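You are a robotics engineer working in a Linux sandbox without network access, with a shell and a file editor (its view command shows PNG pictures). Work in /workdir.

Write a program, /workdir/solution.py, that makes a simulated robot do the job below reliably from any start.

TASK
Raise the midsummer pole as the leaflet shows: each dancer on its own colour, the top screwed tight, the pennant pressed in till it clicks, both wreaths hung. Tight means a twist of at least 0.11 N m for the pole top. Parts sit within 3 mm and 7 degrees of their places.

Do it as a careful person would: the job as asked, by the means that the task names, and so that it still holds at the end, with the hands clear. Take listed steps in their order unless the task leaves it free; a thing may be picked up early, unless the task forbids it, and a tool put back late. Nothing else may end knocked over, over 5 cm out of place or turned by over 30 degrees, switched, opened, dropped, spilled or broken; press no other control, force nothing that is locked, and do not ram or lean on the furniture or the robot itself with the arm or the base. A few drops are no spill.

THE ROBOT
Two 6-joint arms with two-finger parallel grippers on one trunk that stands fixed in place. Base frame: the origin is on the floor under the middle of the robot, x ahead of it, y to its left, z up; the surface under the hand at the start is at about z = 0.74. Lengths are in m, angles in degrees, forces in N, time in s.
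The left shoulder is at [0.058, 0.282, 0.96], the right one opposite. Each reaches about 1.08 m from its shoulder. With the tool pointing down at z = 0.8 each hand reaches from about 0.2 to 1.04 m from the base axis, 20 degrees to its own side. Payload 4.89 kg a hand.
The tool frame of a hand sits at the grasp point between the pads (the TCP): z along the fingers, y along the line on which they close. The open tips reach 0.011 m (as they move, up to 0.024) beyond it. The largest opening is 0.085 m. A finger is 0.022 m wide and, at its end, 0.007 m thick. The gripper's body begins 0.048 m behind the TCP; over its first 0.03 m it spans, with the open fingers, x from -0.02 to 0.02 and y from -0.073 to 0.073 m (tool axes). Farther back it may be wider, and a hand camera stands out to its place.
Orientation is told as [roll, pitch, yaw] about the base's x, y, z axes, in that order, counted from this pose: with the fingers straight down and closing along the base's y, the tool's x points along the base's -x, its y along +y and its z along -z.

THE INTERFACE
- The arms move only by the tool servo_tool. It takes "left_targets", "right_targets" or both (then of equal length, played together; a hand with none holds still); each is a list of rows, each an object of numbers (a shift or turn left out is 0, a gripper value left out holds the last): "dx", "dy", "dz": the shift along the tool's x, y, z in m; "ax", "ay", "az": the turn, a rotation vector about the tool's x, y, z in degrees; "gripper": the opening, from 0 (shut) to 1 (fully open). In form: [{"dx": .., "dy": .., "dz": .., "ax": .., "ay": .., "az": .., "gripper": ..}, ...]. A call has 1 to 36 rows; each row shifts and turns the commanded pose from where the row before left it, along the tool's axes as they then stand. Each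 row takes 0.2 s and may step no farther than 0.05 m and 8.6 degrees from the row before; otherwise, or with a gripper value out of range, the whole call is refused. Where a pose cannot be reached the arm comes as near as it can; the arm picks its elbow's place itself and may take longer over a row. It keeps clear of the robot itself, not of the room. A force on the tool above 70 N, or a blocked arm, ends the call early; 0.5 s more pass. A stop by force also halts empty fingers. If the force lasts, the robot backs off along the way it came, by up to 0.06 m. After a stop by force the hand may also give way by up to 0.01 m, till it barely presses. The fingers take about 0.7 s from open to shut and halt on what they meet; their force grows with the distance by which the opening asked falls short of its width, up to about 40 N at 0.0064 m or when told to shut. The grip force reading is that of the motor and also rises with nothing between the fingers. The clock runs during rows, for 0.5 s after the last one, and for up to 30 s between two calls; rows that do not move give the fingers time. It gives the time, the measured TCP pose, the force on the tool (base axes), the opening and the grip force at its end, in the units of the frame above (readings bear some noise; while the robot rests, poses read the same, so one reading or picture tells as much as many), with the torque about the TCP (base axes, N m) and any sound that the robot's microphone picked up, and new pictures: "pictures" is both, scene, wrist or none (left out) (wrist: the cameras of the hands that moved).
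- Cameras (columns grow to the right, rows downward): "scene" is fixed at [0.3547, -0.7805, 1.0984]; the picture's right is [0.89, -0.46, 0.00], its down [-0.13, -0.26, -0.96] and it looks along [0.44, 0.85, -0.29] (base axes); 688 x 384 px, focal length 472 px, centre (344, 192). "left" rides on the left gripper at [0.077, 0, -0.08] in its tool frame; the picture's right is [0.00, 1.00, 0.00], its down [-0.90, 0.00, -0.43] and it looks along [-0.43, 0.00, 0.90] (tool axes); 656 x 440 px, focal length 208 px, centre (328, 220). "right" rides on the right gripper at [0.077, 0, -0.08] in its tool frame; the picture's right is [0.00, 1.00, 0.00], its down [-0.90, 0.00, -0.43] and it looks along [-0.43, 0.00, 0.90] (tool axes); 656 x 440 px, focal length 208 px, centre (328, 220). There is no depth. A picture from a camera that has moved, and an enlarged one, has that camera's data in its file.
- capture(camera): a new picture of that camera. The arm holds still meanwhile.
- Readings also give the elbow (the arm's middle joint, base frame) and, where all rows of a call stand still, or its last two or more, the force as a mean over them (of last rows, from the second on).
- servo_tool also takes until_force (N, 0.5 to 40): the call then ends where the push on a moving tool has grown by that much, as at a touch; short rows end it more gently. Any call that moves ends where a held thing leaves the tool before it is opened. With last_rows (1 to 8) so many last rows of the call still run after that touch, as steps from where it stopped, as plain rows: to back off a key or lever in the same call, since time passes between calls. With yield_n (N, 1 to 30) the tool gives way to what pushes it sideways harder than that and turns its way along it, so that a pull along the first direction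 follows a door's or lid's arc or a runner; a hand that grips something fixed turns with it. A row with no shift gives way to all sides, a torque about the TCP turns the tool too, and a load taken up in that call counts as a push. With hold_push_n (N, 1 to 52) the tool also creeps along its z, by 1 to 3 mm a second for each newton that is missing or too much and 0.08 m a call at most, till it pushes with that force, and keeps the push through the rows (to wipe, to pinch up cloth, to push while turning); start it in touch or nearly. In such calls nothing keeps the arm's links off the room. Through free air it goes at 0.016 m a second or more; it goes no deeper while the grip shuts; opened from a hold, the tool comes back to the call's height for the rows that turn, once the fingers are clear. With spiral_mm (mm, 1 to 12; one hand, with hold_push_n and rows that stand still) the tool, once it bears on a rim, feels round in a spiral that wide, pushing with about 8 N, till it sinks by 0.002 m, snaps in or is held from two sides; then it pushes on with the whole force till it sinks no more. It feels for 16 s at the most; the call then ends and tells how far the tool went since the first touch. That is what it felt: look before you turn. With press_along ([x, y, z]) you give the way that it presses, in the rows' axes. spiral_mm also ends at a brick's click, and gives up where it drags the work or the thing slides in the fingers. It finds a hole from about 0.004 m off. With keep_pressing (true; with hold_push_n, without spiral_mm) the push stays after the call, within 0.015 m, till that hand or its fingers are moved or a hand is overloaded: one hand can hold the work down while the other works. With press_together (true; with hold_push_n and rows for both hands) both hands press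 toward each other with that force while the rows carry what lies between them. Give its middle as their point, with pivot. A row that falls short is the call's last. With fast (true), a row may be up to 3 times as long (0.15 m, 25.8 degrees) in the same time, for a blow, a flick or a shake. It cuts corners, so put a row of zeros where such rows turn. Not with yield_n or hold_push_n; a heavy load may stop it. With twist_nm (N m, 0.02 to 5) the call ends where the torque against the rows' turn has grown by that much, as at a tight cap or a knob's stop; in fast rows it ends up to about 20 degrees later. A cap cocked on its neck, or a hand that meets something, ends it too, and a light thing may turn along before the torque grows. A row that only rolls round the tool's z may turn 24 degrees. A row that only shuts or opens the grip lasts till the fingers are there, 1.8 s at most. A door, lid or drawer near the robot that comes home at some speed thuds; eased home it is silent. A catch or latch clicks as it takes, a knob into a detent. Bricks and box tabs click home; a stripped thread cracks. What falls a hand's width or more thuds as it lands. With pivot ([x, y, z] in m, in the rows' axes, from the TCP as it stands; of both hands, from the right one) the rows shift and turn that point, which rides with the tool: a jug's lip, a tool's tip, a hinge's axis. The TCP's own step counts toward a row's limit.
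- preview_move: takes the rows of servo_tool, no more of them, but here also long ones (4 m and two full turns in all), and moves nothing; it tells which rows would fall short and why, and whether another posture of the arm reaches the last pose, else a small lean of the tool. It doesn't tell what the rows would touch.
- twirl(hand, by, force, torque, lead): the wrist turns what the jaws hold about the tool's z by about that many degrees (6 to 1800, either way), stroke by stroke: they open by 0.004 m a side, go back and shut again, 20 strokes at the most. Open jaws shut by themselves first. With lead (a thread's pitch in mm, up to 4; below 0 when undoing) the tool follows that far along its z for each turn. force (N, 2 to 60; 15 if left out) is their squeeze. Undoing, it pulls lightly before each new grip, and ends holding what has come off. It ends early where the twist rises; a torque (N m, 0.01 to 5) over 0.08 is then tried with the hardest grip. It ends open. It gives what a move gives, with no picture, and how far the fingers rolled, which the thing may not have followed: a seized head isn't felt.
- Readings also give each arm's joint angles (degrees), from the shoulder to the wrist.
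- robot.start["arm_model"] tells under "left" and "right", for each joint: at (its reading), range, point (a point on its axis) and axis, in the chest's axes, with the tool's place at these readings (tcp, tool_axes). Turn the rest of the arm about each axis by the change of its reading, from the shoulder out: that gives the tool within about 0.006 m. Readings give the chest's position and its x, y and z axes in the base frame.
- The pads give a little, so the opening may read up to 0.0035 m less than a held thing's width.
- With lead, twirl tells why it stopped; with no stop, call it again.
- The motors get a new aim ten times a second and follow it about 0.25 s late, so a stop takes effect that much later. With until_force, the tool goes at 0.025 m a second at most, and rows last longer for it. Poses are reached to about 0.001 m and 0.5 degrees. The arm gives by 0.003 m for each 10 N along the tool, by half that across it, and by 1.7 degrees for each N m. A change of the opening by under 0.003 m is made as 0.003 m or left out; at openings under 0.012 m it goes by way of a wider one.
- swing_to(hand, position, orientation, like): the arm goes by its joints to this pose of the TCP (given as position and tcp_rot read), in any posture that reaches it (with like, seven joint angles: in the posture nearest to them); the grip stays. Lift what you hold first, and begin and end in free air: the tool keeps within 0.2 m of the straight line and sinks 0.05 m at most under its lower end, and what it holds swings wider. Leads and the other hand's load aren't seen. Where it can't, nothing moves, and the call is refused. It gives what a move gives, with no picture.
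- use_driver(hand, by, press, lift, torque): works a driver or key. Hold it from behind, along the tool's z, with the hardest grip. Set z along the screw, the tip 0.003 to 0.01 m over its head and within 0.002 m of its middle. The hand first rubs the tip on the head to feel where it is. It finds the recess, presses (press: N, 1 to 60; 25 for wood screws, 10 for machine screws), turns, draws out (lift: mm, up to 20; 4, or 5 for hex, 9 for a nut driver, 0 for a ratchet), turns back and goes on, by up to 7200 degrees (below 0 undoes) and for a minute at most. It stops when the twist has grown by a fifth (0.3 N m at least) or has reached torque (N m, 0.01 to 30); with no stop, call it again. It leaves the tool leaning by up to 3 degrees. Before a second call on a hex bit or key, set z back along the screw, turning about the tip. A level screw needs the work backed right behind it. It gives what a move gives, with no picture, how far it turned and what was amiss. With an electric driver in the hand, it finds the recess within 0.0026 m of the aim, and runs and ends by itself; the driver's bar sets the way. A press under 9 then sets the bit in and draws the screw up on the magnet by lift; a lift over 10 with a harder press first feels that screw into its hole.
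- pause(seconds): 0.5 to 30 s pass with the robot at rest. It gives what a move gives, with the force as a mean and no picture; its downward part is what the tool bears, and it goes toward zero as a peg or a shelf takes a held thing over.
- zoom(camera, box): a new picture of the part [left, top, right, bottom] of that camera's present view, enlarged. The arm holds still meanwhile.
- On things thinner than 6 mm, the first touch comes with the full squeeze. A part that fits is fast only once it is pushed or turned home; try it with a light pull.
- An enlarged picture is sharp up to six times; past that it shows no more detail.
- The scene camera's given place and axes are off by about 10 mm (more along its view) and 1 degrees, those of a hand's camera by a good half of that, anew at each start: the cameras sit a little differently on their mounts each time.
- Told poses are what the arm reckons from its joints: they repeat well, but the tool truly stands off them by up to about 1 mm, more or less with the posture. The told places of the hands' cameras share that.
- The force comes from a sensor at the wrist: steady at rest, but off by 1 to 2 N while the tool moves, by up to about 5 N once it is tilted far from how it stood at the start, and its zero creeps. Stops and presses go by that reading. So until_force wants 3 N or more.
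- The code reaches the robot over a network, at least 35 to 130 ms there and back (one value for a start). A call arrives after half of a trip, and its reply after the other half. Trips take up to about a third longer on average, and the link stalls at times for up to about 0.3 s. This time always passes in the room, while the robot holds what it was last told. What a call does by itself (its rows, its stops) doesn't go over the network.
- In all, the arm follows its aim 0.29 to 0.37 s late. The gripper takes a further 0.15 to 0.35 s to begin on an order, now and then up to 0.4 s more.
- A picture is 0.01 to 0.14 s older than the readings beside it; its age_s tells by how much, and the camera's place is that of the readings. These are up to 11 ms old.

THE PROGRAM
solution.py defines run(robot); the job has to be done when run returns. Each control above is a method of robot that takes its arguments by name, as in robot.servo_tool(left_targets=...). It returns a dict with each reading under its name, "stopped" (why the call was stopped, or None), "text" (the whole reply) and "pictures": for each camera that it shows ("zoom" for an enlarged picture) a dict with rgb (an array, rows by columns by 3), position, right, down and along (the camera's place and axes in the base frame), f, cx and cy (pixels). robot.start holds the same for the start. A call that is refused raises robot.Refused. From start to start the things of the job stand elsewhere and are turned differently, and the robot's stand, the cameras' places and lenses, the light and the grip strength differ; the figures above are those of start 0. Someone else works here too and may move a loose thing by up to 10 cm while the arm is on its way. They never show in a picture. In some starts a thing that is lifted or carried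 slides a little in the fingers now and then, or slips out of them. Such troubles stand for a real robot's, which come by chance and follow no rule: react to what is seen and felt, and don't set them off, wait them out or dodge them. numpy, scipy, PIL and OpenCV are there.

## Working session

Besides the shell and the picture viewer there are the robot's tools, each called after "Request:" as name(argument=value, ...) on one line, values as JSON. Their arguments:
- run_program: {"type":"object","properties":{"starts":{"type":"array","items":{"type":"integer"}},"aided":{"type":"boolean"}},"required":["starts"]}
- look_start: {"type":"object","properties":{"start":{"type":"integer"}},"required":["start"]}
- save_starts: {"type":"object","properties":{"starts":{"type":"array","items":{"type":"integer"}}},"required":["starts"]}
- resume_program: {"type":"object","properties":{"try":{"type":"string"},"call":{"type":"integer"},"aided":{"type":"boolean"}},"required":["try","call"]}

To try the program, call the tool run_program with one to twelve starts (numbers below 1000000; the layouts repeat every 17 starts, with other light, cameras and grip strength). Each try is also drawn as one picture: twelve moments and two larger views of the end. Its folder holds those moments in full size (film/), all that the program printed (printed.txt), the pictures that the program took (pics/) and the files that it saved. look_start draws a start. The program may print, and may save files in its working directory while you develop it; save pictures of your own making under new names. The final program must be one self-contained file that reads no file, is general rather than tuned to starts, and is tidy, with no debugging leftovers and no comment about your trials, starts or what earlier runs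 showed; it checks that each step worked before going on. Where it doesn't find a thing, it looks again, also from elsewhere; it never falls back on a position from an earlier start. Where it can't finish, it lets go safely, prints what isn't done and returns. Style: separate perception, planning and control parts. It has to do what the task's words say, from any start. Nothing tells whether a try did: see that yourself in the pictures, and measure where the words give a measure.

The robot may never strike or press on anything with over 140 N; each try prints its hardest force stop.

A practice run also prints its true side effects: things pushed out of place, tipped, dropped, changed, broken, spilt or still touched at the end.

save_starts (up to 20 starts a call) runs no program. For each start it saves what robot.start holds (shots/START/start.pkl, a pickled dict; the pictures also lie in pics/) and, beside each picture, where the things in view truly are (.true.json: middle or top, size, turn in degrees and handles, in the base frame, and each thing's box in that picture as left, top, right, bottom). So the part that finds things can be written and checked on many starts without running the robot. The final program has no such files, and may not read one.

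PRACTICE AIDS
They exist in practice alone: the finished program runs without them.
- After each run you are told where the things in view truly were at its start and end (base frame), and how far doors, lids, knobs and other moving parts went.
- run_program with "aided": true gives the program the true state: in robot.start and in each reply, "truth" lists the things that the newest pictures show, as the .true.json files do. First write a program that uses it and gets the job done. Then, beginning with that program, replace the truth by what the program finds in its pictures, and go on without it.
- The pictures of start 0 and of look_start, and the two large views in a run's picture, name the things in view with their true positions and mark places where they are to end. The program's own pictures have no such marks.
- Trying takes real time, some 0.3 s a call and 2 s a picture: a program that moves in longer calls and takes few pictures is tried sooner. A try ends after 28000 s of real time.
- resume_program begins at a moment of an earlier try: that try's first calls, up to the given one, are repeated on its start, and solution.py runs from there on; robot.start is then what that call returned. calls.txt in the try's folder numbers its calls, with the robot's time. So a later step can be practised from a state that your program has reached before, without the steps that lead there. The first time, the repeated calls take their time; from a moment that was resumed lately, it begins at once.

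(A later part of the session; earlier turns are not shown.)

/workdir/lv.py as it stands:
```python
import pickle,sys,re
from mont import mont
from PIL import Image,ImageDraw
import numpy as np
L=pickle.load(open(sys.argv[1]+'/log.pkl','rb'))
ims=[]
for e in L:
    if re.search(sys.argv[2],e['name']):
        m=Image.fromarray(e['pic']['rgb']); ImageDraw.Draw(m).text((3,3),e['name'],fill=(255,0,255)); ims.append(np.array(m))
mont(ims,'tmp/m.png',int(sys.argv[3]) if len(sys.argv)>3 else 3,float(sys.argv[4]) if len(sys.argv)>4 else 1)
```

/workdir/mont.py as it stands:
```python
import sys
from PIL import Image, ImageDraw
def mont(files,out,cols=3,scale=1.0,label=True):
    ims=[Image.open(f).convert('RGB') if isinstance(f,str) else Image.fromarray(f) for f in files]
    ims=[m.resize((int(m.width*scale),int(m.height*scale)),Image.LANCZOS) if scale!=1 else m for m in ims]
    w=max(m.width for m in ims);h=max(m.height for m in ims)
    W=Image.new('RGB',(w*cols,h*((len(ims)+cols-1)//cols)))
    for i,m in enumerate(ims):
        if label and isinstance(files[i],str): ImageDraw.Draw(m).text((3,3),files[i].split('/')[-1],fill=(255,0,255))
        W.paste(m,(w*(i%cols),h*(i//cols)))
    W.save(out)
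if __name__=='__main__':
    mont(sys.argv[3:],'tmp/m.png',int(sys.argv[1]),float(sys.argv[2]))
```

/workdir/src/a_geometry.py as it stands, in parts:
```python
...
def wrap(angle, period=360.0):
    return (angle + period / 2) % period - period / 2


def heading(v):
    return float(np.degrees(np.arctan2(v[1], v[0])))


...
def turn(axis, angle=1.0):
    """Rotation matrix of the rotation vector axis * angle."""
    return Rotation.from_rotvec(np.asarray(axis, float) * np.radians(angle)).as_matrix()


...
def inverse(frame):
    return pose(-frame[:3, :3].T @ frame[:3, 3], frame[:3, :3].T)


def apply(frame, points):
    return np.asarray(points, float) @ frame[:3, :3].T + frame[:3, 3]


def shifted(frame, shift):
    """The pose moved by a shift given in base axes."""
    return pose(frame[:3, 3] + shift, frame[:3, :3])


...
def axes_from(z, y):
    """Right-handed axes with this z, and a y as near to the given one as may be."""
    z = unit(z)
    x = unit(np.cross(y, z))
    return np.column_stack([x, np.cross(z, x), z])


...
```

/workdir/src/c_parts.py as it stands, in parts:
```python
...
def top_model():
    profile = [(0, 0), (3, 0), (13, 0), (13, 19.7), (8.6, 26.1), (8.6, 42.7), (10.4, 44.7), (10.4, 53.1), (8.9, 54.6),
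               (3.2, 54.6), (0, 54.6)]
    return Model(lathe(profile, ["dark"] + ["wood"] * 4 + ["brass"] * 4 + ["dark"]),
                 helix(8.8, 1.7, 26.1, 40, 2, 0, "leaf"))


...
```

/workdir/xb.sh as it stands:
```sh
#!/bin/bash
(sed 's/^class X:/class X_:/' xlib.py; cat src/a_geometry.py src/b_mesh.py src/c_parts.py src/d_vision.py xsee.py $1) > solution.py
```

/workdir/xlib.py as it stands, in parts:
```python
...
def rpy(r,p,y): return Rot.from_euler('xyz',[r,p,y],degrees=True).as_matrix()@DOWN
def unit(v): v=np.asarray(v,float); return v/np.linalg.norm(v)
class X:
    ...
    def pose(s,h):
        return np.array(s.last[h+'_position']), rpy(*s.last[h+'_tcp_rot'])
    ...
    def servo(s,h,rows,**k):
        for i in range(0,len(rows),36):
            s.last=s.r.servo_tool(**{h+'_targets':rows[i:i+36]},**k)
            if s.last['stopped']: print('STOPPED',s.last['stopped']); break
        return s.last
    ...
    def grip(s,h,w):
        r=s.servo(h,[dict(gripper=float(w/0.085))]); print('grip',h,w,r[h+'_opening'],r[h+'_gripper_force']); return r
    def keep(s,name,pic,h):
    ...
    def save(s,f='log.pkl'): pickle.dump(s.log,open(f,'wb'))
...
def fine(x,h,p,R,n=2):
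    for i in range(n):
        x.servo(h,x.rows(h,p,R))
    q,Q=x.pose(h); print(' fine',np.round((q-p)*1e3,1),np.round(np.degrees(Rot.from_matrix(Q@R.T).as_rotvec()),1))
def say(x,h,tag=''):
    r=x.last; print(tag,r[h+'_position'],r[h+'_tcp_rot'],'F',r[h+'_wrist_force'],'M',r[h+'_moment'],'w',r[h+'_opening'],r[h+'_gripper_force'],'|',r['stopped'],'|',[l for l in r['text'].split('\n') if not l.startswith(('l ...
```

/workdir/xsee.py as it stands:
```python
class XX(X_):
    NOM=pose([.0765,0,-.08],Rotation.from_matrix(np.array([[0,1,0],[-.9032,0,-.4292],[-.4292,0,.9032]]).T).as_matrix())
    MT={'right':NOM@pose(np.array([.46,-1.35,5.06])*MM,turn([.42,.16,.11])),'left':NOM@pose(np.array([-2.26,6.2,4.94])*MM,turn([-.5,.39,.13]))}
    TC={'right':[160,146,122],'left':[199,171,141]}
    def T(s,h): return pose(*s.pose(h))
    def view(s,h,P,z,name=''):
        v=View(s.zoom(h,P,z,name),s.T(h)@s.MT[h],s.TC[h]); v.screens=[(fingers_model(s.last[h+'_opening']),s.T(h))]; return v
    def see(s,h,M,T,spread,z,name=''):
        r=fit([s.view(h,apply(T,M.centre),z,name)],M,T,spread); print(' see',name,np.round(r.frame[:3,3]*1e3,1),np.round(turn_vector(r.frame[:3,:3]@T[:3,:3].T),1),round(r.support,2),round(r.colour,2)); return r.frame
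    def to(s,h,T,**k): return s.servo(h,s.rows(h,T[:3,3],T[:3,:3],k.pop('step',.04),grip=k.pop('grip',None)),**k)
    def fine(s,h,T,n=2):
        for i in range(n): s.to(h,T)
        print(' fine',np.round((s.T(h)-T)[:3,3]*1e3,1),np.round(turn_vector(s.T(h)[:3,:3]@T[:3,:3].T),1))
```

```bash
cd /workdir; R=$(ls -d runs/* | tail -1); head -c 2500 $R/printed.txt; python3 lv.py $R . 3 .8
```

```text
 fine [ 0.1  0.3 -0.9] [-0.2  0.   0. ]
 fine [0.2 0.2 0.1] [0. 0. 0.]
 fine [-0.4 -0.6  0.1] [0.  0.  0.1]
 fine [0.1 0.3 0.3] [0.  0.  0.1]
 fine [0.1 0.3 0.4] [0.  0.  0.1]
0.0003 [0. 0. 0.];0.0003 [0. 0. 0.];0.0003 [0. 0. 0.];-0.0003 [0. 0. 0.];-0.0003 [0. 0. 0.];0 [0. 0. 0.];0 [0. 0. 0.];
 see blue [ 676.2 -111.7  740. ] [0. 0. 0.] 0.8 0.68
 fine [ 0.4 -0.   0.2] [-0.3 -0.2 -0. ]
grip right 0 0.0228 40.4
gripped [0.6766, -0.1117, 0.7721] [-0.4, -0.2, 0.0] F [-0.1, 0.2, 2.3] M [-0.04, -0.06, 0.01] w 0.0228 40.4 | None | []
 fine [ 0.5 -0.4 -0.1] [0.1 0.  0. ]
 see held [838.8  24.1 776. ] [ 0.2 -0.9  0. ] 0.43 0.63
STOPPED stopped in row 9 (right hand): the force on the tool changed by as much as was asked; the commanded pose now lies on the row's line, as far along as the tool got
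down 0.7941 [0.8379, 0.0249, 0.7938] [-0.3, -0.2, 0.0] F [0.0, 0.4, 1.0] M [-0.02, -0.05, 0.0] w 0.0228 40.2 | stopped in row 9 (right hand): the force on the tool changed by as much as was asked; the commanded pose now lies on the row's line, as far along as the tool got | ["stopped in row 9 (right hand): the force on the tool changed by as much as was asked; the commanded pose now lies on the row's line, as far along as the tool got"]
 wiggle [0.8379, 0.0249, 0.7938] [-0.3, -0.2, 0.0] F [-0.4, 0.2, 0.4] M [-0.01, -0.06, 0.0] w 0.0228 39.6 | None | []
 wiggle [0.8379, 0.0249, 0.7938] [-0.3, -0.2, 0.0] F [-0.3, 0.3, 0.2] M [-0.04, -0.05, 0.0] w 0.0228 40.2 | None | []
 wiggle [0.8378, 0.026, 0.7938] [-0.3, -0.2, 0.0] F [0.4, -0.9, 0.0] M [0.01, -0.04, 0.01] w 0.0228 39.8 | None | []
 wiggle [0.8377, 0.0243, 0.7939] [-0.6, -0.3, 0.0] F [0.2, 1.0, 0.2] M [0.03, -0.04, 0.0] w 0.0228 40.0 | None | []
grip right 0.04 0.0403 0.1
 fine [-0.2 -0.4 -0.1] [-0.1  0.   0. ]
grip right 0 0.0209 40.0
gripped [0.8099, -0.2906, 0.8969] [-0.1, 0.0, 0.0] F [0.0, 0.0, 0.5] M [0.04, 0.0, 0.01] w 0.0209 40.0 | None | []
lifted [0.8101, -0.2899, 0.9826] [0.1, 0.2, 0.0] F [-0.2, 0.1, -0.9] M [-0.01, -0.03, -0.02] w 0.0209 39.9 | None | []
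 fine [ 0.8  0.3 -0.5] [-0.2  0.1  0.1]
STOPPED stopped in row 5 (right hand): the force on the tool changed by as much as was asked; the commanded pose now lies on the row's line, as far along as the tool got
down 0.8959 [0.7888, 0.0425, 0.9119] [-0.1, 0.1, 87.9] F [-0.4, 0.0, 0.8] M [0.02, -0.03, 0.01] w 0.0204 40.1 | stopped in row 5 (right hand): the force on the tool changed by as much as was asked; the commanded pose now lies on the row's line, as far along
```

View /workdir/tmp/m.png

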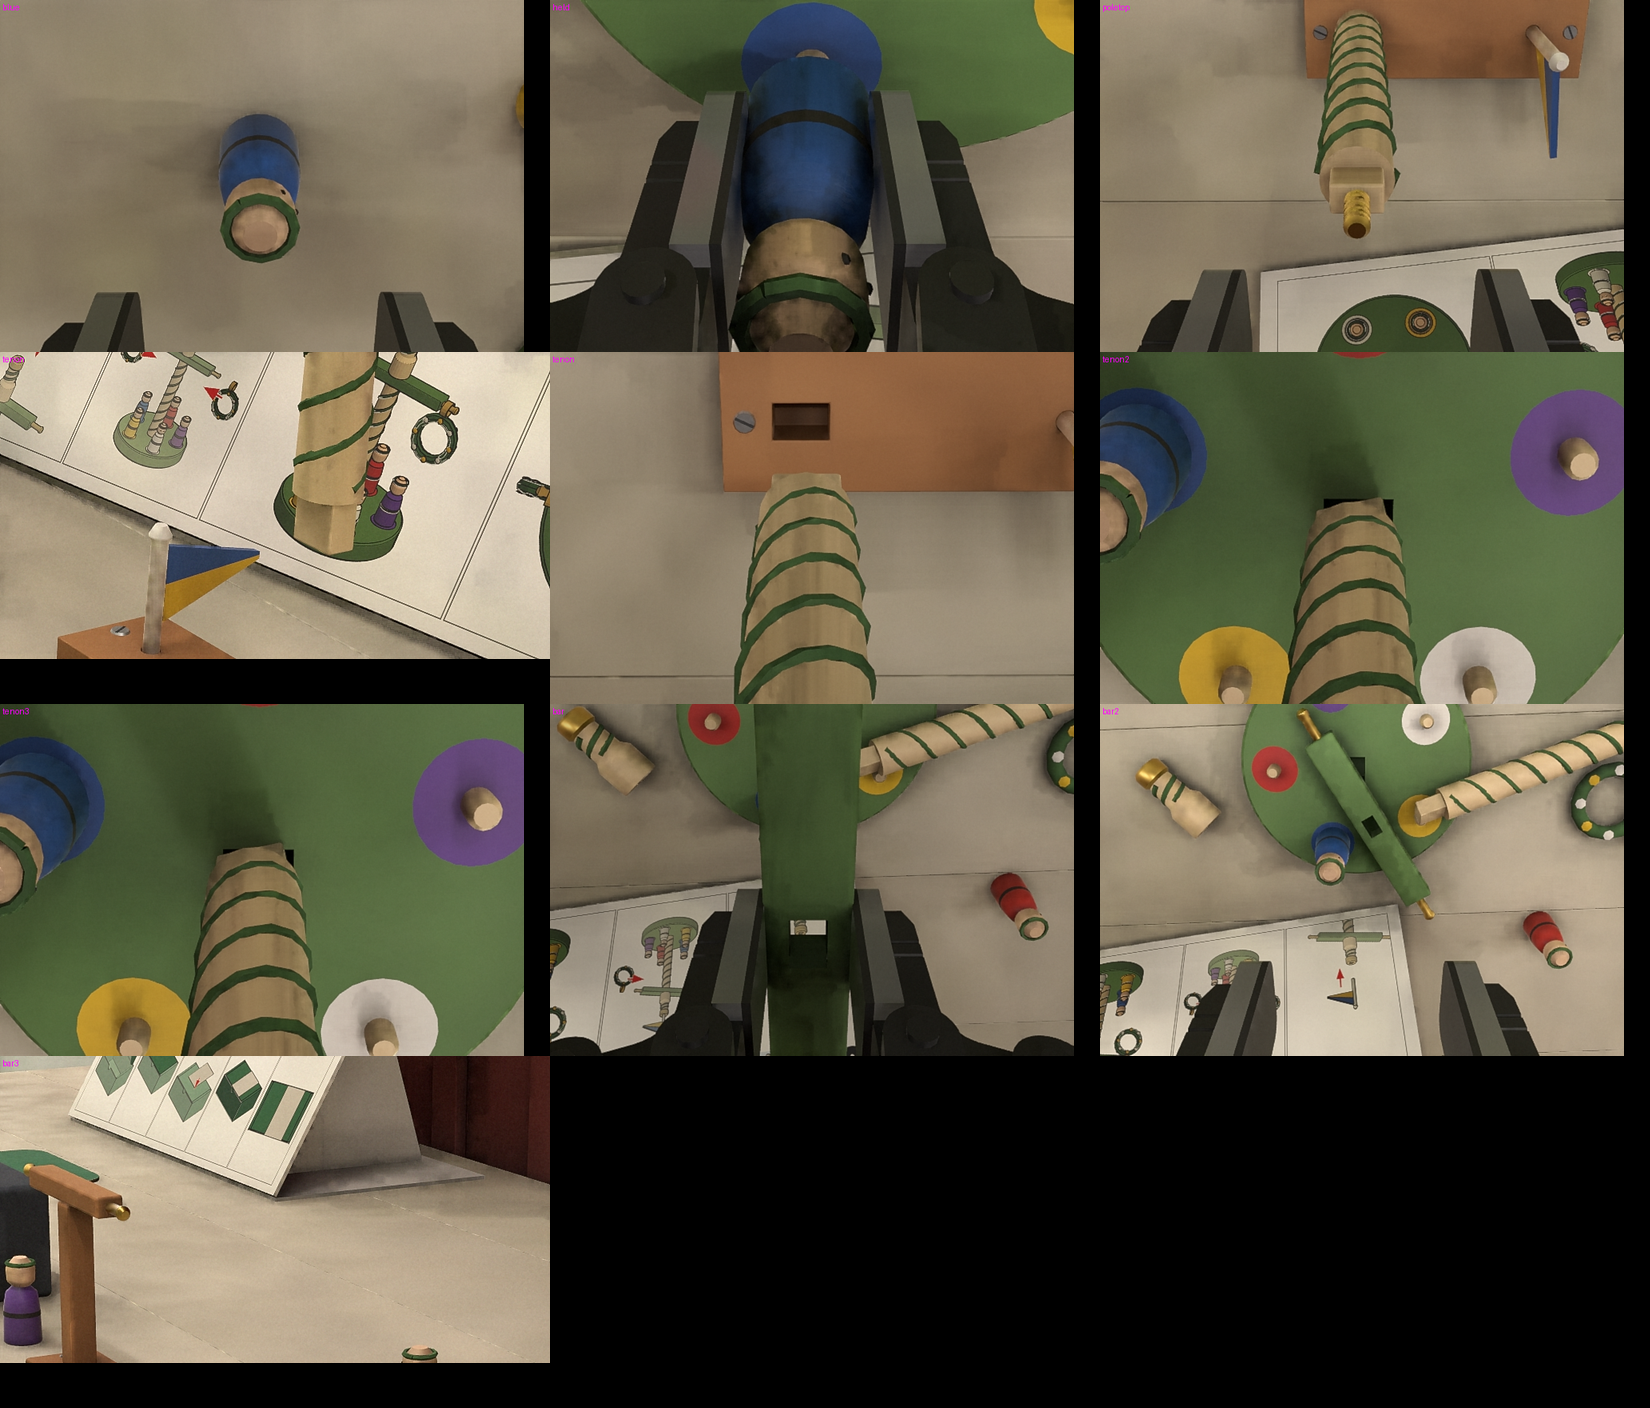

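```bash
cd /workdir
cat > x1.py <<'E'
def run(robot):
    x=XX(robot); h='right'
    R=rpy(0,0,0); T=pose([0.72,0.0,0.9],R); x.to('left',pose([0.55,0.40,1.05],rpy(0,0,0))); x.to(h,T)
    def e(): return np.round((x.T(h)-T)[:3,3]*1e4).astype(int).tolist()
    print(e())
    for k in ('dx','dy','dz'):
        out=[]
        for d in [.0003]*7+[-.0003]*9+[.0003]*2:
            x.servo(h,[{k:d}]); out.append(e())
        print(k,str(out).replace(' ',''))
    out=[]
    for k,d in (('dx',.01),('dx',.01),('dx',-.01),('dy',.01),('dy',-.01),('dz',-.02),('dz',-.02),('dz',.02),('dz',-.005)):
        x.servo(h,[{k:d},{},{k:-d}]); out.append(e())
    print('return',str(out).replace(' ',''))
    out=[]
    for k,d in (('dx',.01),('dx',-.01),('dy',.01),('dy',-.01),('dz',-.02),('dz',.02)):
        rows=[{k:d},{},{k:-d}]; last=np.zeros(3)
        for i,a in enumerate(list(np.linspace(.0015,.0002,12))+[0]):
            now=a*np.array([np.cos(i*2.),np.sin(i*2.),np.cos(i*np.pi)*.7]); rows.append(dict(zip(('dx','dy','dz'),map(float,now-last)))); last=now
        x.servo(h,rows); out.append(e())
    print('dither',str(out).replace(' ',''))
    rng=np.random.default_rng(0)
    for j in range(5):
        T=pose(np.array([0.72,0.0,0.9])+rng.normal(size=3)*.01,R); x.to(h,T); out=[e()]
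        for i in range(7):
            d=R.T@(T-x.T(h))[:3,3]*.8; x.servo(h,[dict(zip(('dx','dy','dz'),map(float,d)))]); out.append(e())
        print('fb',str(out).replace(' ',''))
    r=robot.capture(camera=h); print(r.keys())
E
./xb.sh x1.py
```

```text
(no output)
```

Request:
run_program(starts=[0])

```text
start 0: the program ran to its end; ended at 129 s after 112 calls; force stops 0; side effects: none; picture: runs/007_start0/film.png
truly, at the start (base frame, m): maypole foot middle [0.788, 0.043, 0.756], turned 178.0 degrees; peg dancer middle [0.921, 0.183, 0.766], turned -146.0 degrees; peg dancer middle [0.676, -0.112, 0.766], turned -149.0 degrees; peg dancer middle [0.662, -0.025, 0.766], turned -141.0 degrees; peg dancer middle [0.651, 0.175, 0.766], turned -129.0 degrees; peg dancer middle [0.813, 0.467, 0.766], turned 96.0 degrees; garlanded pole middle [0.81, -0.29, 0.842], turned -90.0 degrees; crossbar middle [0.714, -0.315, 0.746], turned 142.0 degrees; flower wreath middle [0.731, 0.396, 0.747], turned 165.0 degrees; flower wreath middle [0.826, 0.226, 0.747], turned 134.0 degrees; pole top middle [0.804, -0.08, 0.752], turned -138.0 degrees; pennant middle [0.835, -0.206, 0.777], turned 10.0 degrees; address label middle [0.785, 0.62, 0.815], turned -90.0 degrees; leaflet middle [1.02, -0.125, 0.873], turned -82.0 degrees; label feeder middle [0.811, 0.62, 0.777], turned -90.0 degrees
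truly, at the end (base frame, m): maypole foot middle [0.788, 0.043, 0.756], turned 178.0 degrees; peg dancer middle [0.921, 0.183, 0.766], turned -146.0 degrees; peg dancer middle [0.676, -0.112, 0.766], turned -149.0 degrees; peg dancer middle [0.662, -0.025, 0.766], turned -141.0 degrees; peg dancer middle [0.651, 0.175, 0.766], turned -129.0 degrees; peg dancer middle [0.813, 0.467, 0.766], turned 96.0 degrees; garlanded pole middle [0.81, -0.29, 0.842], turned -90.0 degrees; crossbar middle [0.714, -0.315, 0.746], turned 142.0 degrees; flower wreath middle [0.731, 0.396, 0.747], turned 165.0 degrees; flower wreath middle [0.826, 0.226, 0.747], turned 134.0 degrees; pole top middle [0.804, -0.08, 0.752], turned -138.0 degrees; pennant middle [0.835, -0.206, 0.777], turned 10.0 degrees; leaflet middle [1.02, -0.125, 0.873], turned -82.0 degrees; address label middle [0.785, 0.62, 0.815], turned -90.0 degrees; label feeder middle [0.811, 0.62, 0.777], turned -90.0 degrees
[7, -3, -1]
dx [[7,-6,3],[6,-6,2],[-5,0,2],[-8,-7,2],[-8,-5,0],[-9,-5,1],[-17,-1,0],[-16,-2,0],[-7,-8,1],[-7,-8,1],[-7,-8,1],[-7,-8,1],[1,-10,0],[8,-1,-1],[8,-1,0],[8,-1,0],[8,-1,-1],[8,-1,0]]
dy [[8,-1,-1],[8,-1,0],[8,-1,0],[2,7,0],[3,6,2],[3,6,1],[6,16,2],[6,16,2],[3,7,0],[3,9,-1],[3,9,-1],[0,0,3],[0,0,2],[10,-4,1],[10,-4,1],[6,-14,2],[6,-14,1],[11,-5,1]]
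dz [[11,-5,1],[10,-2,-10],[9,-2,-10],[10,-2,-10],[10,-5,-17],[10,-5,-18],[10,-5,-17],[10,-5,-17],[10,-5,-18],[10,-5,-18],[11,-3,-7],[11,-3,-8],[11,-3,-7],[9,-4,3],[10,-4,3],[10,-4,3],[10,-4,3],[10,-4,3]]
return [[2,-4,0],[4,-5,-4],[4,-5,3],[3,-4,-4],[4,-7,3],[2,-7,1],[3,-6,-1],[4,-7,0],[4,-7,2]]
dither [[3,0,-1],[6,-3,0],[7,-2,-2],[6,-2,-2],[9,-1,0],[10,0,0]]
fb [[3,-3,-4],[2,-5,6],[-7,2,-2],[2,-4,-2],[2,-4,-1],[-8,2,0],[0,-3,-3],[4,5,8]]
fb [[-1,3,2],[0,3,2],[0,3,2],[0,-8,-6],[5,1,3],[-4,3,-8],[4,1,3],[4,1,2]]
fb [[-7,-2,0],[-7,-3,-1],[8,2,-4],[8,3,-5],[-7,-2,8],[2,-9,1],[-2,5,0],[-1,5,0]]
fb [[-3,-10,1],[2,0,2],[2,0,2],[2,0,2],[2,0,2],[2,0,2],[2,0,2],[4,0,-11]]
fb [[-6,-3,4],[1,5,2],[1,5,2],[4,-8,6],[-6,-4,-6],[0,6,-4],[9,0,6],[-5,-4,4]]
dict_keys(['stopped', 'text', 'taken', 'pictures'])
```

```bash
cd /workdir
python3 - <<'E'
s=open('xlib.py').read()
s=s.replace("if s.last['stopped']: print('STOPPED',s.last['stopped']); break","if s.last['stopped']: break")
s=s.replace("'|',r['stopped'],'|',[l for","'|',[l[:170] for").replace("; print('grip',h,w,r[h+'_opening'],r[h+'_gripper_force'])","")
open('xlib.py','w').write(s)
E
cat > x1.py <<'E'
def run(robot):
    x=XX(robot); h='right'
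    x.to('left',pose([0.55,0.40,1.05],rpy(0,0,0)))
    F=pose([0.788,0.0429,0.74],turn(Z,177.8)); R=rpy(0,0,-11.25)
    P=pose([.81007,-.2902,.747],turn(Z,-90)); G=pose(P[:3,3]+Z*.150,R)
    x.to(h,shifted(G,Z*.09),grip=.5)
    x.fine(h,G); x.grip(h,0); say(x,h,'gripped'); held=inverse(x.T(h))@P
    x.to(h,shifted(G,Z*.03),step=.005); x.to(h,shifted(G,Z*.085)); say(x,h,'lifted')
    x.view(h,apply(x.T(h)@held,[0,0,.10]),2.5,'pole_a')
    Pg=F@pose(Z*.006); 
    if abs(wrap(heading((Pg@inverse(held))[:3,1])-90))>90: Pg=Pg@pose(rot=turn(Z,180))
    G=Pg@inverse(held); x.to(h,shifted(G,Z*.085)); x.fine(h,shifted(G,Z*.02)); say(x,h,'over')
    x.view(h,Pg[:3,3]+Z*.03,6,'pole_b'); x.view(h,apply(x.T(h)@held,[0,0,.16]),4,'pole_c')
    x.to(h,shifted(G,-Z*.005),step=.002,until_force=4); say(x,h,'down %.4f'%G[2,3])
    if x.T(h)[2,3]>G[2,3]+.002:
        x.servo(h,[{}]*3,hold_push_n=10,spiral_mm=3); say(x,h,'spiral')
    if x.T(h)[2,3]>G[2,3]+.002: return x.save()
    x.grip(h,.04); x.to(h,shifted(G,Z*.09))
    B=pose([.7137,-.3151,.74],turn(Z,142.16)); R=rpy(0,0,-37.84); G=pose(B[:3,3]+Z*.0265,R)
    x.to(h,pose([.68,-.15,1.0],R)); x.to(h,shifted(G,Z*.1)); x.fine(h,G); x.grip(h,0); say(x,h,'gripped'); held=inverse(x.T(h))@B
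    x.to(h,pose([.66,-.25,.9],R)); x.to(h,pose([.68,-.1,.99],R))
    Bg=F@pose(Z*.173); G=Bg@inverse(held); x.to(h,shifted(G,Z*.04)); x.fine(h,shifted(G,Z*.028))
    x.to(h,shifted(G,-Z*.005),step=.002,until_force=4); say(x,h,'down %.4f'%G[2,3])
    if x.T(h)[2,3]>G[2,3]+.002:
        x.servo(h,[{}]*3,hold_push_n=10,spiral_mm=3); say(x,h,'spiral')
    x.grip(h,.04); x.to(h,shifted(G,Z*.07)); x.view(h,Bg[:3,3]+Z*.02,3,'bar2')
    x.to(h,pose([.68,-.1,1.03],rpy(0,0,0)))
    # top: lean 35 deg, hand over the cap side
    a=unit([-.74,-.67,-.07]); Tt=pose([.82384,-.06173,.75439],axes_from(a,Z)); 
    t=-a*np.cos(np.radians(50))-Tt[:3,1]*np.sin(np.radians(50)); R=axes_from(t,np.cross(Z,t)); 
    if R[2,0]<0: R=R@turn(Z,180)
    c=apply(Tt,[0,0,.012]); G=pose(c-t*.014,R); G=shifted(G,Z*(.7415-min(apply(G,[[.011,0,.0245],[-.011,0,.0245]])[:,2])))
    x.to(h,pose([.72,-.14,.9],R),grip=.55); x.to(h,shifted(G,-t*.05)); x.fine(h,G); x.grip(h,0); say(x,h,'top gripped'); held=inverse(x.T(h))@Tt
    x.to(h,shifted(G,Z*.07)); x.see(h,top_model(),x.T(h)@held,[.002,.001,.002,3,3,180],3,'top held')
    best=None
    for yaw in range(0,360,10):
        S=pose([.70,-.22,.74],turn(Z,yaw)); G=S@inverse(held)
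        if best is None or G[0,2]>best[0,2]: best=G
    G=best; print(G[:3,:3])
    x.to(h,shifted(G,Z*.1)); x.to(h,shifted(G,Z*.006)); x.see(h,top_model(),x.T(h)@held,[.002,.001,.002,3,3,180],3,'top held2')
    x.to(h,shifted(G,-Z*.004),step=.002,until_force=3); say(x,h,'down %.4f'%G[2,3])
    x.grip(h,.045); x.to(h,shifted(G,-G[:3,2]*.06)); 
    R=rpy(0,0,0); x.to(h,pose([.70,-.22,.88],R)); S=x.see(h,top_model(),pose([.70,-.22,.74]),[.003,.003,0,0,0,180],4,'top stands')
    x.save()
E
./xb.sh x1.py
```

```text
(no output)
```

Request:
run_program(starts=[0])

```text
start 0: the program ran to its end; ended at 71 s after 46 calls; force stops 0; side effects: none; picture: runs/008_start0/film.png
truly, at the start (base frame, m): maypole foot middle [0.788, 0.043, 0.756], turned 178.0 degrees; peg dancer middle [0.921, 0.183, 0.766], turned -146.0 degrees; peg dancer middle [0.676, -0.112, 0.766], turned -149.0 degrees; peg dancer middle [0.662, -0.025, 0.766], turned -141.0 degrees; peg dancer middle [0.651, 0.175, 0.766], turned -129.0 degrees; peg dancer middle [0.813, 0.467, 0.766], turned 96.0 degrees; garlanded pole middle [0.81, -0.29, 0.842], turned -90.0 degrees; crossbar middle [0.714, -0.315, 0.746], turned 142.0 degrees; flower wreath middle [0.731, 0.396, 0.747], turned 165.0 degrees; flower wreath middle [0.826, 0.226, 0.747], turned 134.0 degrees; pole top middle [0.804, -0.08, 0.752], turned -138.0 degrees; pennant middle [0.835, -0.206, 0.777], turned 10.0 degrees; address label middle [0.785, 0.62, 0.815], turned -90.0 degrees; leaflet middle [1.02, -0.125, 0.873], turned -82.0 degrees; label feeder middle [0.811, 0.62, 0.777], turned -90.0 degrees
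truly, at the end (base frame, m): maypole foot middle [0.788, 0.043, 0.756], turned 178.0 degrees; peg dancer middle [0.921, 0.183, 0.766], turned -146.0 degrees; peg dancer middle [0.676, -0.112, 0.766], turned -149.0 degrees; peg dancer middle [0.662, -0.025, 0.766], turned -141.0 degrees; peg dancer middle [0.651, 0.175, 0.766], turned -129.0 degrees; peg dancer middle [0.813, 0.467, 0.766], turned 96.0 degrees; garlanded pole middle [0.787, 0.043, 0.84], turned -2.0 degrees; crossbar middle [0.788, 0.043, 0.918], turned 178.0 degrees; flower wreath middle [0.731, 0.396, 0.747], turned 165.0 degrees; flower wreath middle [0.826, 0.226, 0.747], turned 134.0 degrees; pole top middle [0.701, -0.22, 0.767], turned 180.0 degrees; pennant middle [0.835, -0.206, 0.777], turned 10.0 degrees; leaflet middle [1.02, -0.125, 0.873], turned -82.0 degrees; address label middle [0.785, 0.62, 0.815], turned -90.0 degrees; label feeder middle [0.811, 0.62, 0.777], turned -90.0 degrees
 fine [ 0.3 -0.2  0.3] [-0.  -0.1 -0.4]
gripped [0.8103, -0.2903, 0.8974] [0.0, -0.1, -11.6] F [-0.5, -0.2, 0.1] M [0.0, -0.07, 0.0] w 0.0204 39.8 | []
lifted [0.8101, -0.2901, 0.9814] [0.0, -0.1, -11.2] F [-0.4, 0.1, -0.4] M [-0.01, -0.06, -0.02] w 0.0204 39.4 | []
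 fine [ 0.7 -0.1 -0.1] [0.1 0.1 0. ]
over [0.7888, 0.043, 0.9163] [0.1, -0.2, 76.2] F [-0.5, 0.0, -0.1] M [0.01, -0.07, 0.0] w 0.0204 39.5 | []
down 0.8964 [0.7869, 0.0435, 0.8953] [-0.1, -0.2, 76.2] F [0.4, -0.5, 0.9] M [-0.03, -0.1, 0.0] w 0.0204 39.6 | ["stopped in row 13 (right hand): the force on the tool changed by as much as was asked; the commanded pose now lies on the row's line, as far along as the tool got"]
 fine [-0.4  0.5 -0.2] [-0.3 -0.3 -0.3]
gripped [0.7133, -0.3146, 0.7662] [-0.1, -0.4, -38.0] F [-0.3, 0.1, -0.1] M [-0.02, -0.06, 0.0] w 0.0199 40.4 | []
 fine [ 0.  -0.4  0.1] [-0.1  0.3  0.1]
down 0.9392 [0.7874, 0.0429, 0.9383] [0.0, -0.7, -2.3] F [-0.7, -0.1, 0.9] M [0.02, -0.06, 0.0] w 0.0199 39.8 | ["stopped in row 17 (right hand): the force on the tool changed by as much as was asked; the commanded pose now lies on the row's line, as far along as the tool got"]
 fine [ 0.1  0.2 -0.2] [-0.  -0.2 -0.1]
top gripped [0.8079, -0.0761, 0.7666] [0.2, 44.1, -137.8] F [-1.5, 0.4, -0.6] M [-0.04, -0.22, -0.11] w 0.0259 40.0 | []
 see top held [823.4 -62.3 824.8] [-0.3  0.4  0.8] 0.5 0.62
[[-6.43974430e-01 -2.61906762e-03  7.65042531e-01]
 [-5.28142211e-04  9.99995424e-01  2.97884818e-03]
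 [-7.65046832e-01  1.51425081e-03 -6.43972866e-01]]
 see top held2 [ 699.9 -219.8  745.8] [-0.6 -0.4 17.4] 0.48 0.42
down 0.7606 [0.6868, -0.2201, 0.7639] [-0.1, -49.9, 0.3] F [-0.7, 1.2, 0.1] M [-0.09, -0.17, -0.08] w 0.0259 40.1 | ["stopped in row 4 (right hand): the force on the tool changed by as much as was asked; the commanded pose now lies on the row's line, as far along as the tool got"]
 see top stands [ 700. -220.  740.] [-0.  -0.   0.2] 0.64 0.7
```

```bash
cd /workdir; R=$(ls -d runs/* | tail -1); head -c 1500 $R/printed.txt; python3 lv.py $R . 4 .75; tail -2 $R/calls.txt
```

```text
 fine [ 0.3 -0.2  0.3] [-0.  -0.1 -0.4]
gripped [0.8103, -0.2903, 0.8974] [0.0, -0.1, -11.6] F [-0.5, -0.2, 0.1] M [0.0, -0.07, 0.0] w 0.0204 39.8 | []
lifted [0.8101, -0.2901, 0.9814] [0.0, -0.1, -11.2] F [-0.4, 0.1, -0.4] M [-0.01, -0.06, -0.02] w 0.0204 39.4 | []
 fine [ 0.7 -0.1 -0.1] [0.1 0.1 0. ]
over [0.7888, 0.043, 0.9163] [0.1, -0.2, 76.2] F [-0.5, 0.0, -0.1] M [0.01, -0.07, 0.0] w 0.0204 39.5 | []
down 0.8964 [0.7869, 0.0435, 0.8953] [-0.1, -0.2, 76.2] F [0.4, -0.5, 0.9] M [-0.03, -0.1, 0.0] w 0.0204 39.6 | ["stopped in row 13 (right hand): the force on the tool changed by as much as was asked; the commanded pose now lies on the row's line, as far along as the tool got"]
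 fine [-0.4  0.5 -0.2] [-0.3 -0.3 -0.3]
gripped [0.7133, -0.3146, 0.7662] [-0.1, -0.4, -38.0] F [-0.3, 0.1, -0.1] M [-0.02, -0.06, 0.0] w 0.0199 40.4 | []
 fine [ 0.  -0.4  0.1] [-0.1  0.3  0.1]
down 0.9392 [0.7874, 0.0429, 0.9383] [0.0, -0.7, -2.3] F [-0.7, -0.1, 0.9] M [0.02, -0.06, 0.0] w 0.0199 39.8 | ["stopped in row 17 (right hand): the force on the tool changed by as much as was asked; the commanded pose now lies on the row's line, as far along as the tool got"]
 fine [ 0.1  0.2 -0.2] [-0.  -0.2 -0.1]
top gripped [0.8079, -0.0761, 0.7666] [0.2, 44.1, -137.8] F [-1.5, 0.4, -0.6] M [-0.04, -0.22, -0.11] w 0.0259 40.0 | []
 see top held [823.4 -62.3 824.8] [-0.3  0.4  0.8] 0.5 0.62
[[-6.43974430e-01 -2.61906762e-03  7.65042531e-01]
 [-5.28142211e-04  9.99995424e-01  2.97884818e-03]
 [-7.6504683245 70.9 s servo_tool
46 71.0 s zoom
```

View /workdir/tmp/m.png

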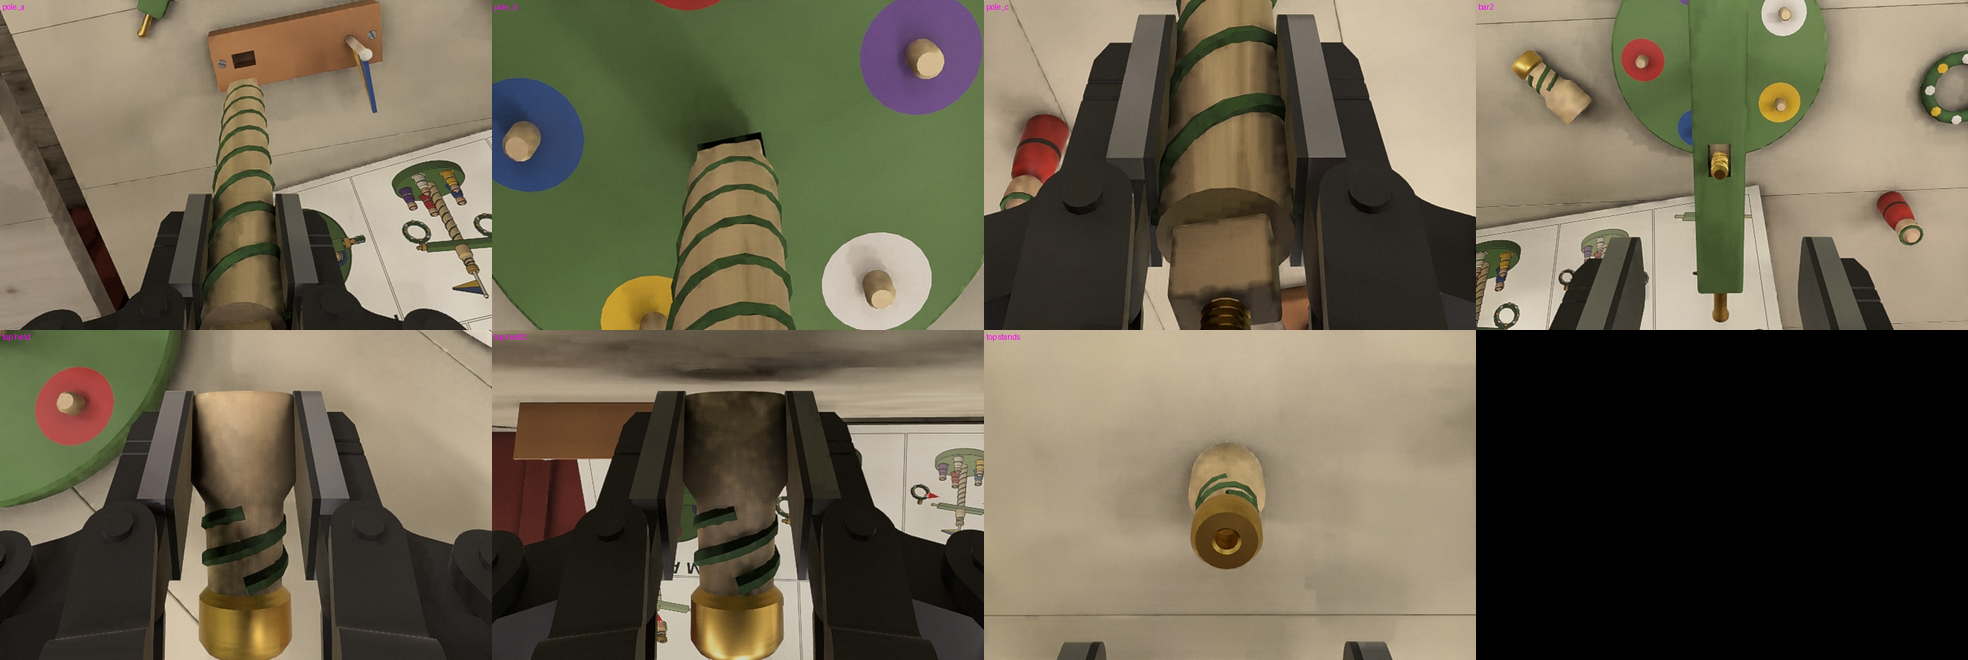

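```bash
cd /workdir
cat > x1.py <<'E'
def run(robot):
    x=XX(robot); h='right'
    S=pose([.70,-.22,.74]); R=rpy(0,0,0); G=pose(S[:3,3]+Z*.029,R)
    x.fine(h,G); x.grip(h,0); say(x,h,'gripped'); held=inverse(x.T(h))@S
    x.to(h,pose([.70,-.2,.99],R)); Sg=pose([.7878,.0429,.924]); G=Sg@inverse(held)
    x.to(h,shifted(G,Z*.035)); x.fine(h,shifted(G,Z*.015))
    x.to(h,shifted(G,-Z*.002),step=.002,until_force=4); say(x,h,'down %.4f'%G[2,3])
    x.servo(h,[{}]*3,hold_push_n=5); say(x,h,'push')
    for i in range(2):
        x.servo(h,[dict(az=15.)]*6,hold_push_n=5,twist_nm=.15); say(x,h,'turn')
    for i in range(4):
        x.last=robot.twirl(hand=h,by=720,force=20,torque=.15,lead=1.25); say(x,h,'twirl')
        if 'twist' in x.last['text']: break
    print(x.last['text'][:600])
    x.view(h,Sg[:3,3],2,'a')
    x.save()
E
./xb.sh x1.py
```

```text
(no output)
```

Request:
resume_program(try="008_start0", call=45)

```text
start 0: the program ran to its end; ended at 326 s after 16 calls; force stops 0; side effects: none; picture: runs/009_start0/film.png
truly, at the start (base frame, m): maypole foot middle [0.788, 0.043, 0.756], turned 178.0 degrees; peg dancer middle [0.921, 0.183, 0.766], turned -146.0 degrees; peg dancer middle [0.676, -0.112, 0.766], turned -149.0 degrees; peg dancer middle [0.662, -0.025, 0.766], turned -141.0 degrees; peg dancer middle [0.651, 0.175, 0.766], turned -129.0 degrees; peg dancer middle [0.813, 0.467, 0.766], turned 96.0 degrees; garlanded pole middle [0.81, -0.29, 0.842], turned -90.0 degrees; crossbar middle [0.714, -0.315, 0.746], turned 142.0 degrees; flower wreath middle [0.731, 0.396, 0.747], turned 165.0 degrees; flower wreath middle [0.826, 0.226, 0.747], turned 134.0 degrees; pole top middle [0.804, -0.08, 0.752], turned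 -138.0 degrees; pennant middle [0.835, -0.206, 0.777], turned 10.0 degrees; address label middle [0.785, 0.62, 0.815], turned -90.0 degrees; leaflet middle [1.02, -0.125, 0.873], turned -82.0 degrees; label feeder middle [0.811, 0.62, 0.777], turned -90.0 degrees
truly, at the end (base frame, m): maypole foot middle [0.783, 0.038, 0.756], turned 56.0 degrees; peg dancer middle [0.921, 0.183, 0.766], turned -146.0 degrees; peg dancer middle [0.676, -0.112, 0.766], turned -149.0 degrees; peg dancer middle [0.662, -0.025, 0.766], turned -141.0 degrees; peg dancer middle [0.651, 0.175, 0.766], turned -129.0 degrees; peg dancer middle [0.813, 0.467, 0.766], turned 96.0 degrees; garlanded pole middle [0.783, 0.039, 0.84], turned -125.0 degrees; crossbar middle [0.783, 0.039, 0.918], turned 54.0 degrees; flower wreath middle [0.731, 0.396, 0.747], turned 165.0 degrees; flower wreath middle [0.826, 0.226, 0.747], turned 134.0 degrees; pole top middle [0.783, 0.039, 0.951], turned 40.0 degrees; pennant middle [0.835, -0.206, 0.777], turned 10.0 degrees; leaflet middle [1.02, -0.125, 0.873], turned -82.0 degrees; address label middle [0.785, 0.62, 0.815], turned -90.0 degrees; label feeder middle [0.811, 0.62, 0.777], turned -90.0 degrees
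 fine [-0.5  0.5  0.3] [ 0.2 -0.1 -0.1]
gripped [0.6996, -0.2194, 0.7693] [0.2, -0.1, -0.1] F [-0.4, -0.3, 0.5] M [0.06, -0.05, 0.0] w 0.0259 39.7 | []
 fine [ 0.   0.3 -0.2] [0.4 0.1 0. ]
down 0.9533 [0.7868, 0.0442, 0.957] [0.0, -0.2, -0.1] F [-0.1, 0.1, 1.0] M [0.05, -0.03, 0.01] w 0.0259 40.0 | ["stopped in row 9 (right hand): the force on the tool changed by as much as was asked; the commanded pose now lies on the row's line, as far along as the tool got"]
push [0.7871, 0.044, 0.957] [0.1, -0.2, -0.1] F [-0.6, 0.0, 5.4] M [0.06, 0.02, 0.01] w 0.0259 39.9 | []
turn [0.7871, 0.0437, 0.9567] [0.4, 0.1, -89.9] F [-0.4, 0.1, 3.8] M [-0.06, -0.11, 0.01] w 0.0259 40.0 | []
turn [0.7878, 0.0426, 0.9564] [0.0, 0.3, -151.8] F [0.1, 0.1, 5.2] M [-0.08, -0.15, 0.0] w 0.0259 39.6 | ['right hand out of reach, approached as far as the arm can: row 5 (row 5: joint 6 at its end (1 is at the shoulder); short by 0.0 m and 13.0 degrees)']
twirl [0.788, 0.0429, 0.9545] [-0.8, -0.2, 28.7] F [-0.3, 0.1, 0.2] M [-0.02, -0.04, -0.01] w 0.0389 0.0 | ['fingers rolled: 720.0', 'strokes: 6']
twirl [0.7861, 0.0426, 0.9541] [-1.1, -0.4, 11.2] F [-0.1, -0.1, 0.4] M [0.02, -0.02, -0.01] w 0.0391 0.1 | ['fingers rolled: 720.0', 'strokes: 7']
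twirl [0.7857, 0.0425, 0.9552] [-1.8, -1.1, 12.3] F [-0.1, 0.3, 0.2] M [-0.04, -0.02, -0.02] w 0.036 0.0 | ['fingers rolled: 720.0', 'strokes: 6']
twirl [0.785, 0.0433, 0.9556] [-2.1, -1.9, 13.7] F [-0.1, -0.3, 0.2] M [0.04, -0.01, -0.02] w 0.036 0.0 | ['fingers rolled: 720.0', 'strokes: 6']
time: 326.0
left_position: [0.5497, 0.3993, 1.0496]
left_tcp_rot: [0.0, 0.0, 0.0]
left_wrist_force: [0.0, 0.3, 0.1]
left_mean force: [0.16, 0.2, 0.04]
left_moment: [-0.05, 0.0, 0.0]
left_opening: 0.0852
left_gripper_force: 0.0
left_joint angles: [-13.5, -1.3, 0.0, 105.0, 103.7, 90.0, -13.5]
left_elbow: [0.053, 0.4109, 1.385]
right_position: [0.785, 0.0433, 0.9556]
right_tcp_rot: [-2.1, -1.9, 13.7]
right_wrist_force: [-0.1, -0.3, 0.2]
right_mean force: [0.0, -0.24, 0.31]
right_moment: [0.04, -0.01, -0.02]
right_opening: 0.036
right_gripper_force: 0.0
right_joint angles: [24.3, 56.2, 0.0, 34.1,
```

```bash
cd /workdir; cat runs/009_start0/calls.txt | tail -16 | tr '\n' ';'
cat > x1.py <<'E'
def run(robot):
    x=XX(robot); h='right'; tot=0
    def s(t):
        r=x.last; print(t,tot,'z%.4f'%r[h+'_position'][2],'yaw',r[h+'_tcp_rot'][2],'Fz',r[h+'_wrist_force'][2],'Mz',r[h+'_moment'][2],[l[:120] for l in r['text'].split('\n') if not l.startswith(('left_','right_','time','chest','left joints','right joints'))] or '')
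    def back():
        z=x.T(h)[2,3]; x.servo(h,[dict(gripper=.034/.085)])
        q=x.last['right_joint angles'][6]; n=int((q+160)/23); x.servo(h,[dict(az=-23.)]*n)
        x.to(h,pose([.7878,.0429,z+.004],rpy(0,0,x.last[h+'_tcp_rot'][2]))); x.grip(h,0)
    done=False
    for k in range(5):
        back()
        for i in range(3):
            y=x.last[h+'_tcp_rot'][2]
            x.servo(h,[dict(az=10.)]*10,hold_push_n=15,twist_nm=.06); tot+=round(wrap(y-x.last[h+'_tcp_rot'][2])); s('turn')
            if x.last['stopped']: done=True; break
        if done: break
    for i in range(12):
        if x.last['right_joint angles'][6]>160: back()
        y=x.last[h+'_tcp_rot'][2]
        x.servo(h,[dict(az=2.)]*4+[{}]*2,hold_push_n=25); tot+=round(wrap(y-x.last[h+'_tcp_rot'][2])); s('fine')
E
./xb.sh x1.py
```

```text
46 72.2 s servo_tool;47 73.2 s servo_tool;48 74.7 s servo_tool;49 76.7 s servo_tool;50 78.9 s servo_tool;51 79.8 s servo_tool;52 80.8 s servo_tool;53 83.2 s servo_tool;54 84.6 s servo_tool;55 86.5 s servo_tool;56 88.3 s servo_tool;57 151.2 s twirl;58 215.8 s twirl;59 271.9 s twirl;60 326.0 s twirl;61 326.0 s zoom;
```

Request:
resume_program(try="009_start0", call=56)

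```text
start 0: the program ran to its end; ended at 190 s after 45 calls; force stops 0; side effects: maypole bar is still touched; maypole top is still touched; picture: runs/010_start0/film.png
truly, at the start (base frame, m): maypole foot middle [0.788, 0.043, 0.756], turned 178.0 degrees; peg dancer middle [0.921, 0.183, 0.766], turned -146.0 degrees; peg dancer middle [0.676, -0.112, 0.766], turned -149.0 degrees; peg dancer middle [0.662, -0.025, 0.766], turned -141.0 degrees; peg dancer middle [0.651, 0.175, 0.766], turned -129.0 degrees; peg dancer middle [0.813, 0.467, 0.766], turned 96.0 degrees; garlanded pole middle [0.81, -0.29, 0.842], turned -90.0 degrees; crossbar middle [0.714, -0.315, 0.746], turned 142.0 degrees; flower wreath middle [0.731, 0.396, 0.747], turned 165.0 degrees; flower wreath middle [0.826, 0.226, 0.747], turned 134.0 degrees; pole top middle [0.804, -0.08, 0.752], turned -138.0 degrees; pennant middle [0.835, -0.206, 0.777], turned 10.0 degrees; address label middle [0.785, 0.62, 0.815], turned -90.0 degrees; leaflet middle [1.02, -0.125, 0.873], turned -82.0 degrees; label feeder middle [0.811, 0.62, 0.777], turned -90.0 degrees
truly, at the end (base frame, m): maypole foot middle [0.789, 0.047, 0.756], turned 173.0 degrees; peg dancer middle [0.921, 0.183, 0.766], turned -146.0 degrees; peg dancer middle [0.676, -0.112, 0.766], turned -149.0 degrees; peg dancer middle [0.662, -0.025, 0.766], turned -141.0 degrees; peg dancer middle [0.651, 0.175, 0.766], turned -129.0 degrees; peg dancer middle [0.813, 0.467, 0.766], turned 96.0 degrees; garlanded pole middle [0.791, 0.05, 0.841], turned -11.0 degrees; crossbar middle [0.793, 0.052, 0.918], turned 168.0 degrees; flower wreath middle [0.731, 0.396, 0.747], turned 165.0 degrees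; flower wreath middle [0.826, 0.226, 0.747], turned 134.0 degrees; pole top middle [0.795, 0.054, 0.952], turned 141.0 degrees; pennant middle [0.835, -0.206, 0.777], turned 10.0 degrees; leaflet middle [1.02, -0.125, 0.873], turned -82.0 degrees; address label middle [0.785, 0.62, 0.815], turned -90.0 degrees; label feeder middle [0.811, 0.62, 0.777], turned -90.0 degrees
turn 100 z0.9572 yaw 69.7 Fz 11.5 Mz 0.01 
turn 200 z0.9568 yaw -30.0 Fz 14.6 Mz 0.01 
turn 300 z0.9565 yaw -130.1 Fz 14.4 Mz 0.01 
turn 400 z0.9578 yaw 69.0 Fz 14.5 Mz 0.01 
turn 500 z0.9574 yaw -31.0 Fz 14.3 Mz 0.02 
turn 600 z0.9571 yaw -131.0 Fz 15.4 Mz 0.0 
turn 700 z0.9604 yaw 67.8 Fz 14.0 Mz 0.0 
turn 800 z0.9578 yaw -32.3 Fz 14.7 Mz 0.0 
turn 900 z0.9573 yaw -132.1 Fz 14.3 Mz 0.0 
turn 1000 z0.9603 yaw 66.9 Fz 14.4 Mz 0.02 
turn 1100 z0.9581 yaw -33.1 Fz 11.3 Mz 0.01 
turn 1200 z0.9576 yaw -133.1 Fz 14.3 Mz 0.0 
turn 1218 z0.9615 yaw 147.3 Fz 1.4 Mz -0.03 ['stopped in row 3 (right hand): the torque grew by the amount asked; the commanded pose is now the measured one']
fine 1225 z0.9538 yaw 140.0 Fz 17.2 Mz 0.12 
fine 1233 z0.9483 yaw 132.2 Fz 22.9 Mz 0.21 
fine 1241 z0.9483 yaw 124.4 Fz 24.9 Mz 0.31 
fine 1249 z0.9481 yaw 116.9 Fz 25.1 Mz 0.56 
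fine 1257 z0.9480 yaw 108.8 Fz 25.1 Mz 0.47 
fine 1265 z0.9480 yaw 100.4 Fz 25.1 Mz 0.34 
fine 1273 z0.9481 yaw 92.0 Fz 25.1 Mz 0.2 
fine 1281 z0.9483 yaw 83.9 Fz 25.0 Mz 0.06 
fine 1288 z0.9484 yaw 76.8 Fz 23.4 Mz 0.44 
fine 1296 z0.9483 yaw 68.9 Fz 25.5 Mz 0.66 
fine 1304 z0.9485 yaw 60.8 Fz 25.8 Mz 0.6 
fine 1313 z0.9489 yaw 52.2 Fz 24.2 Mz 0.13
```

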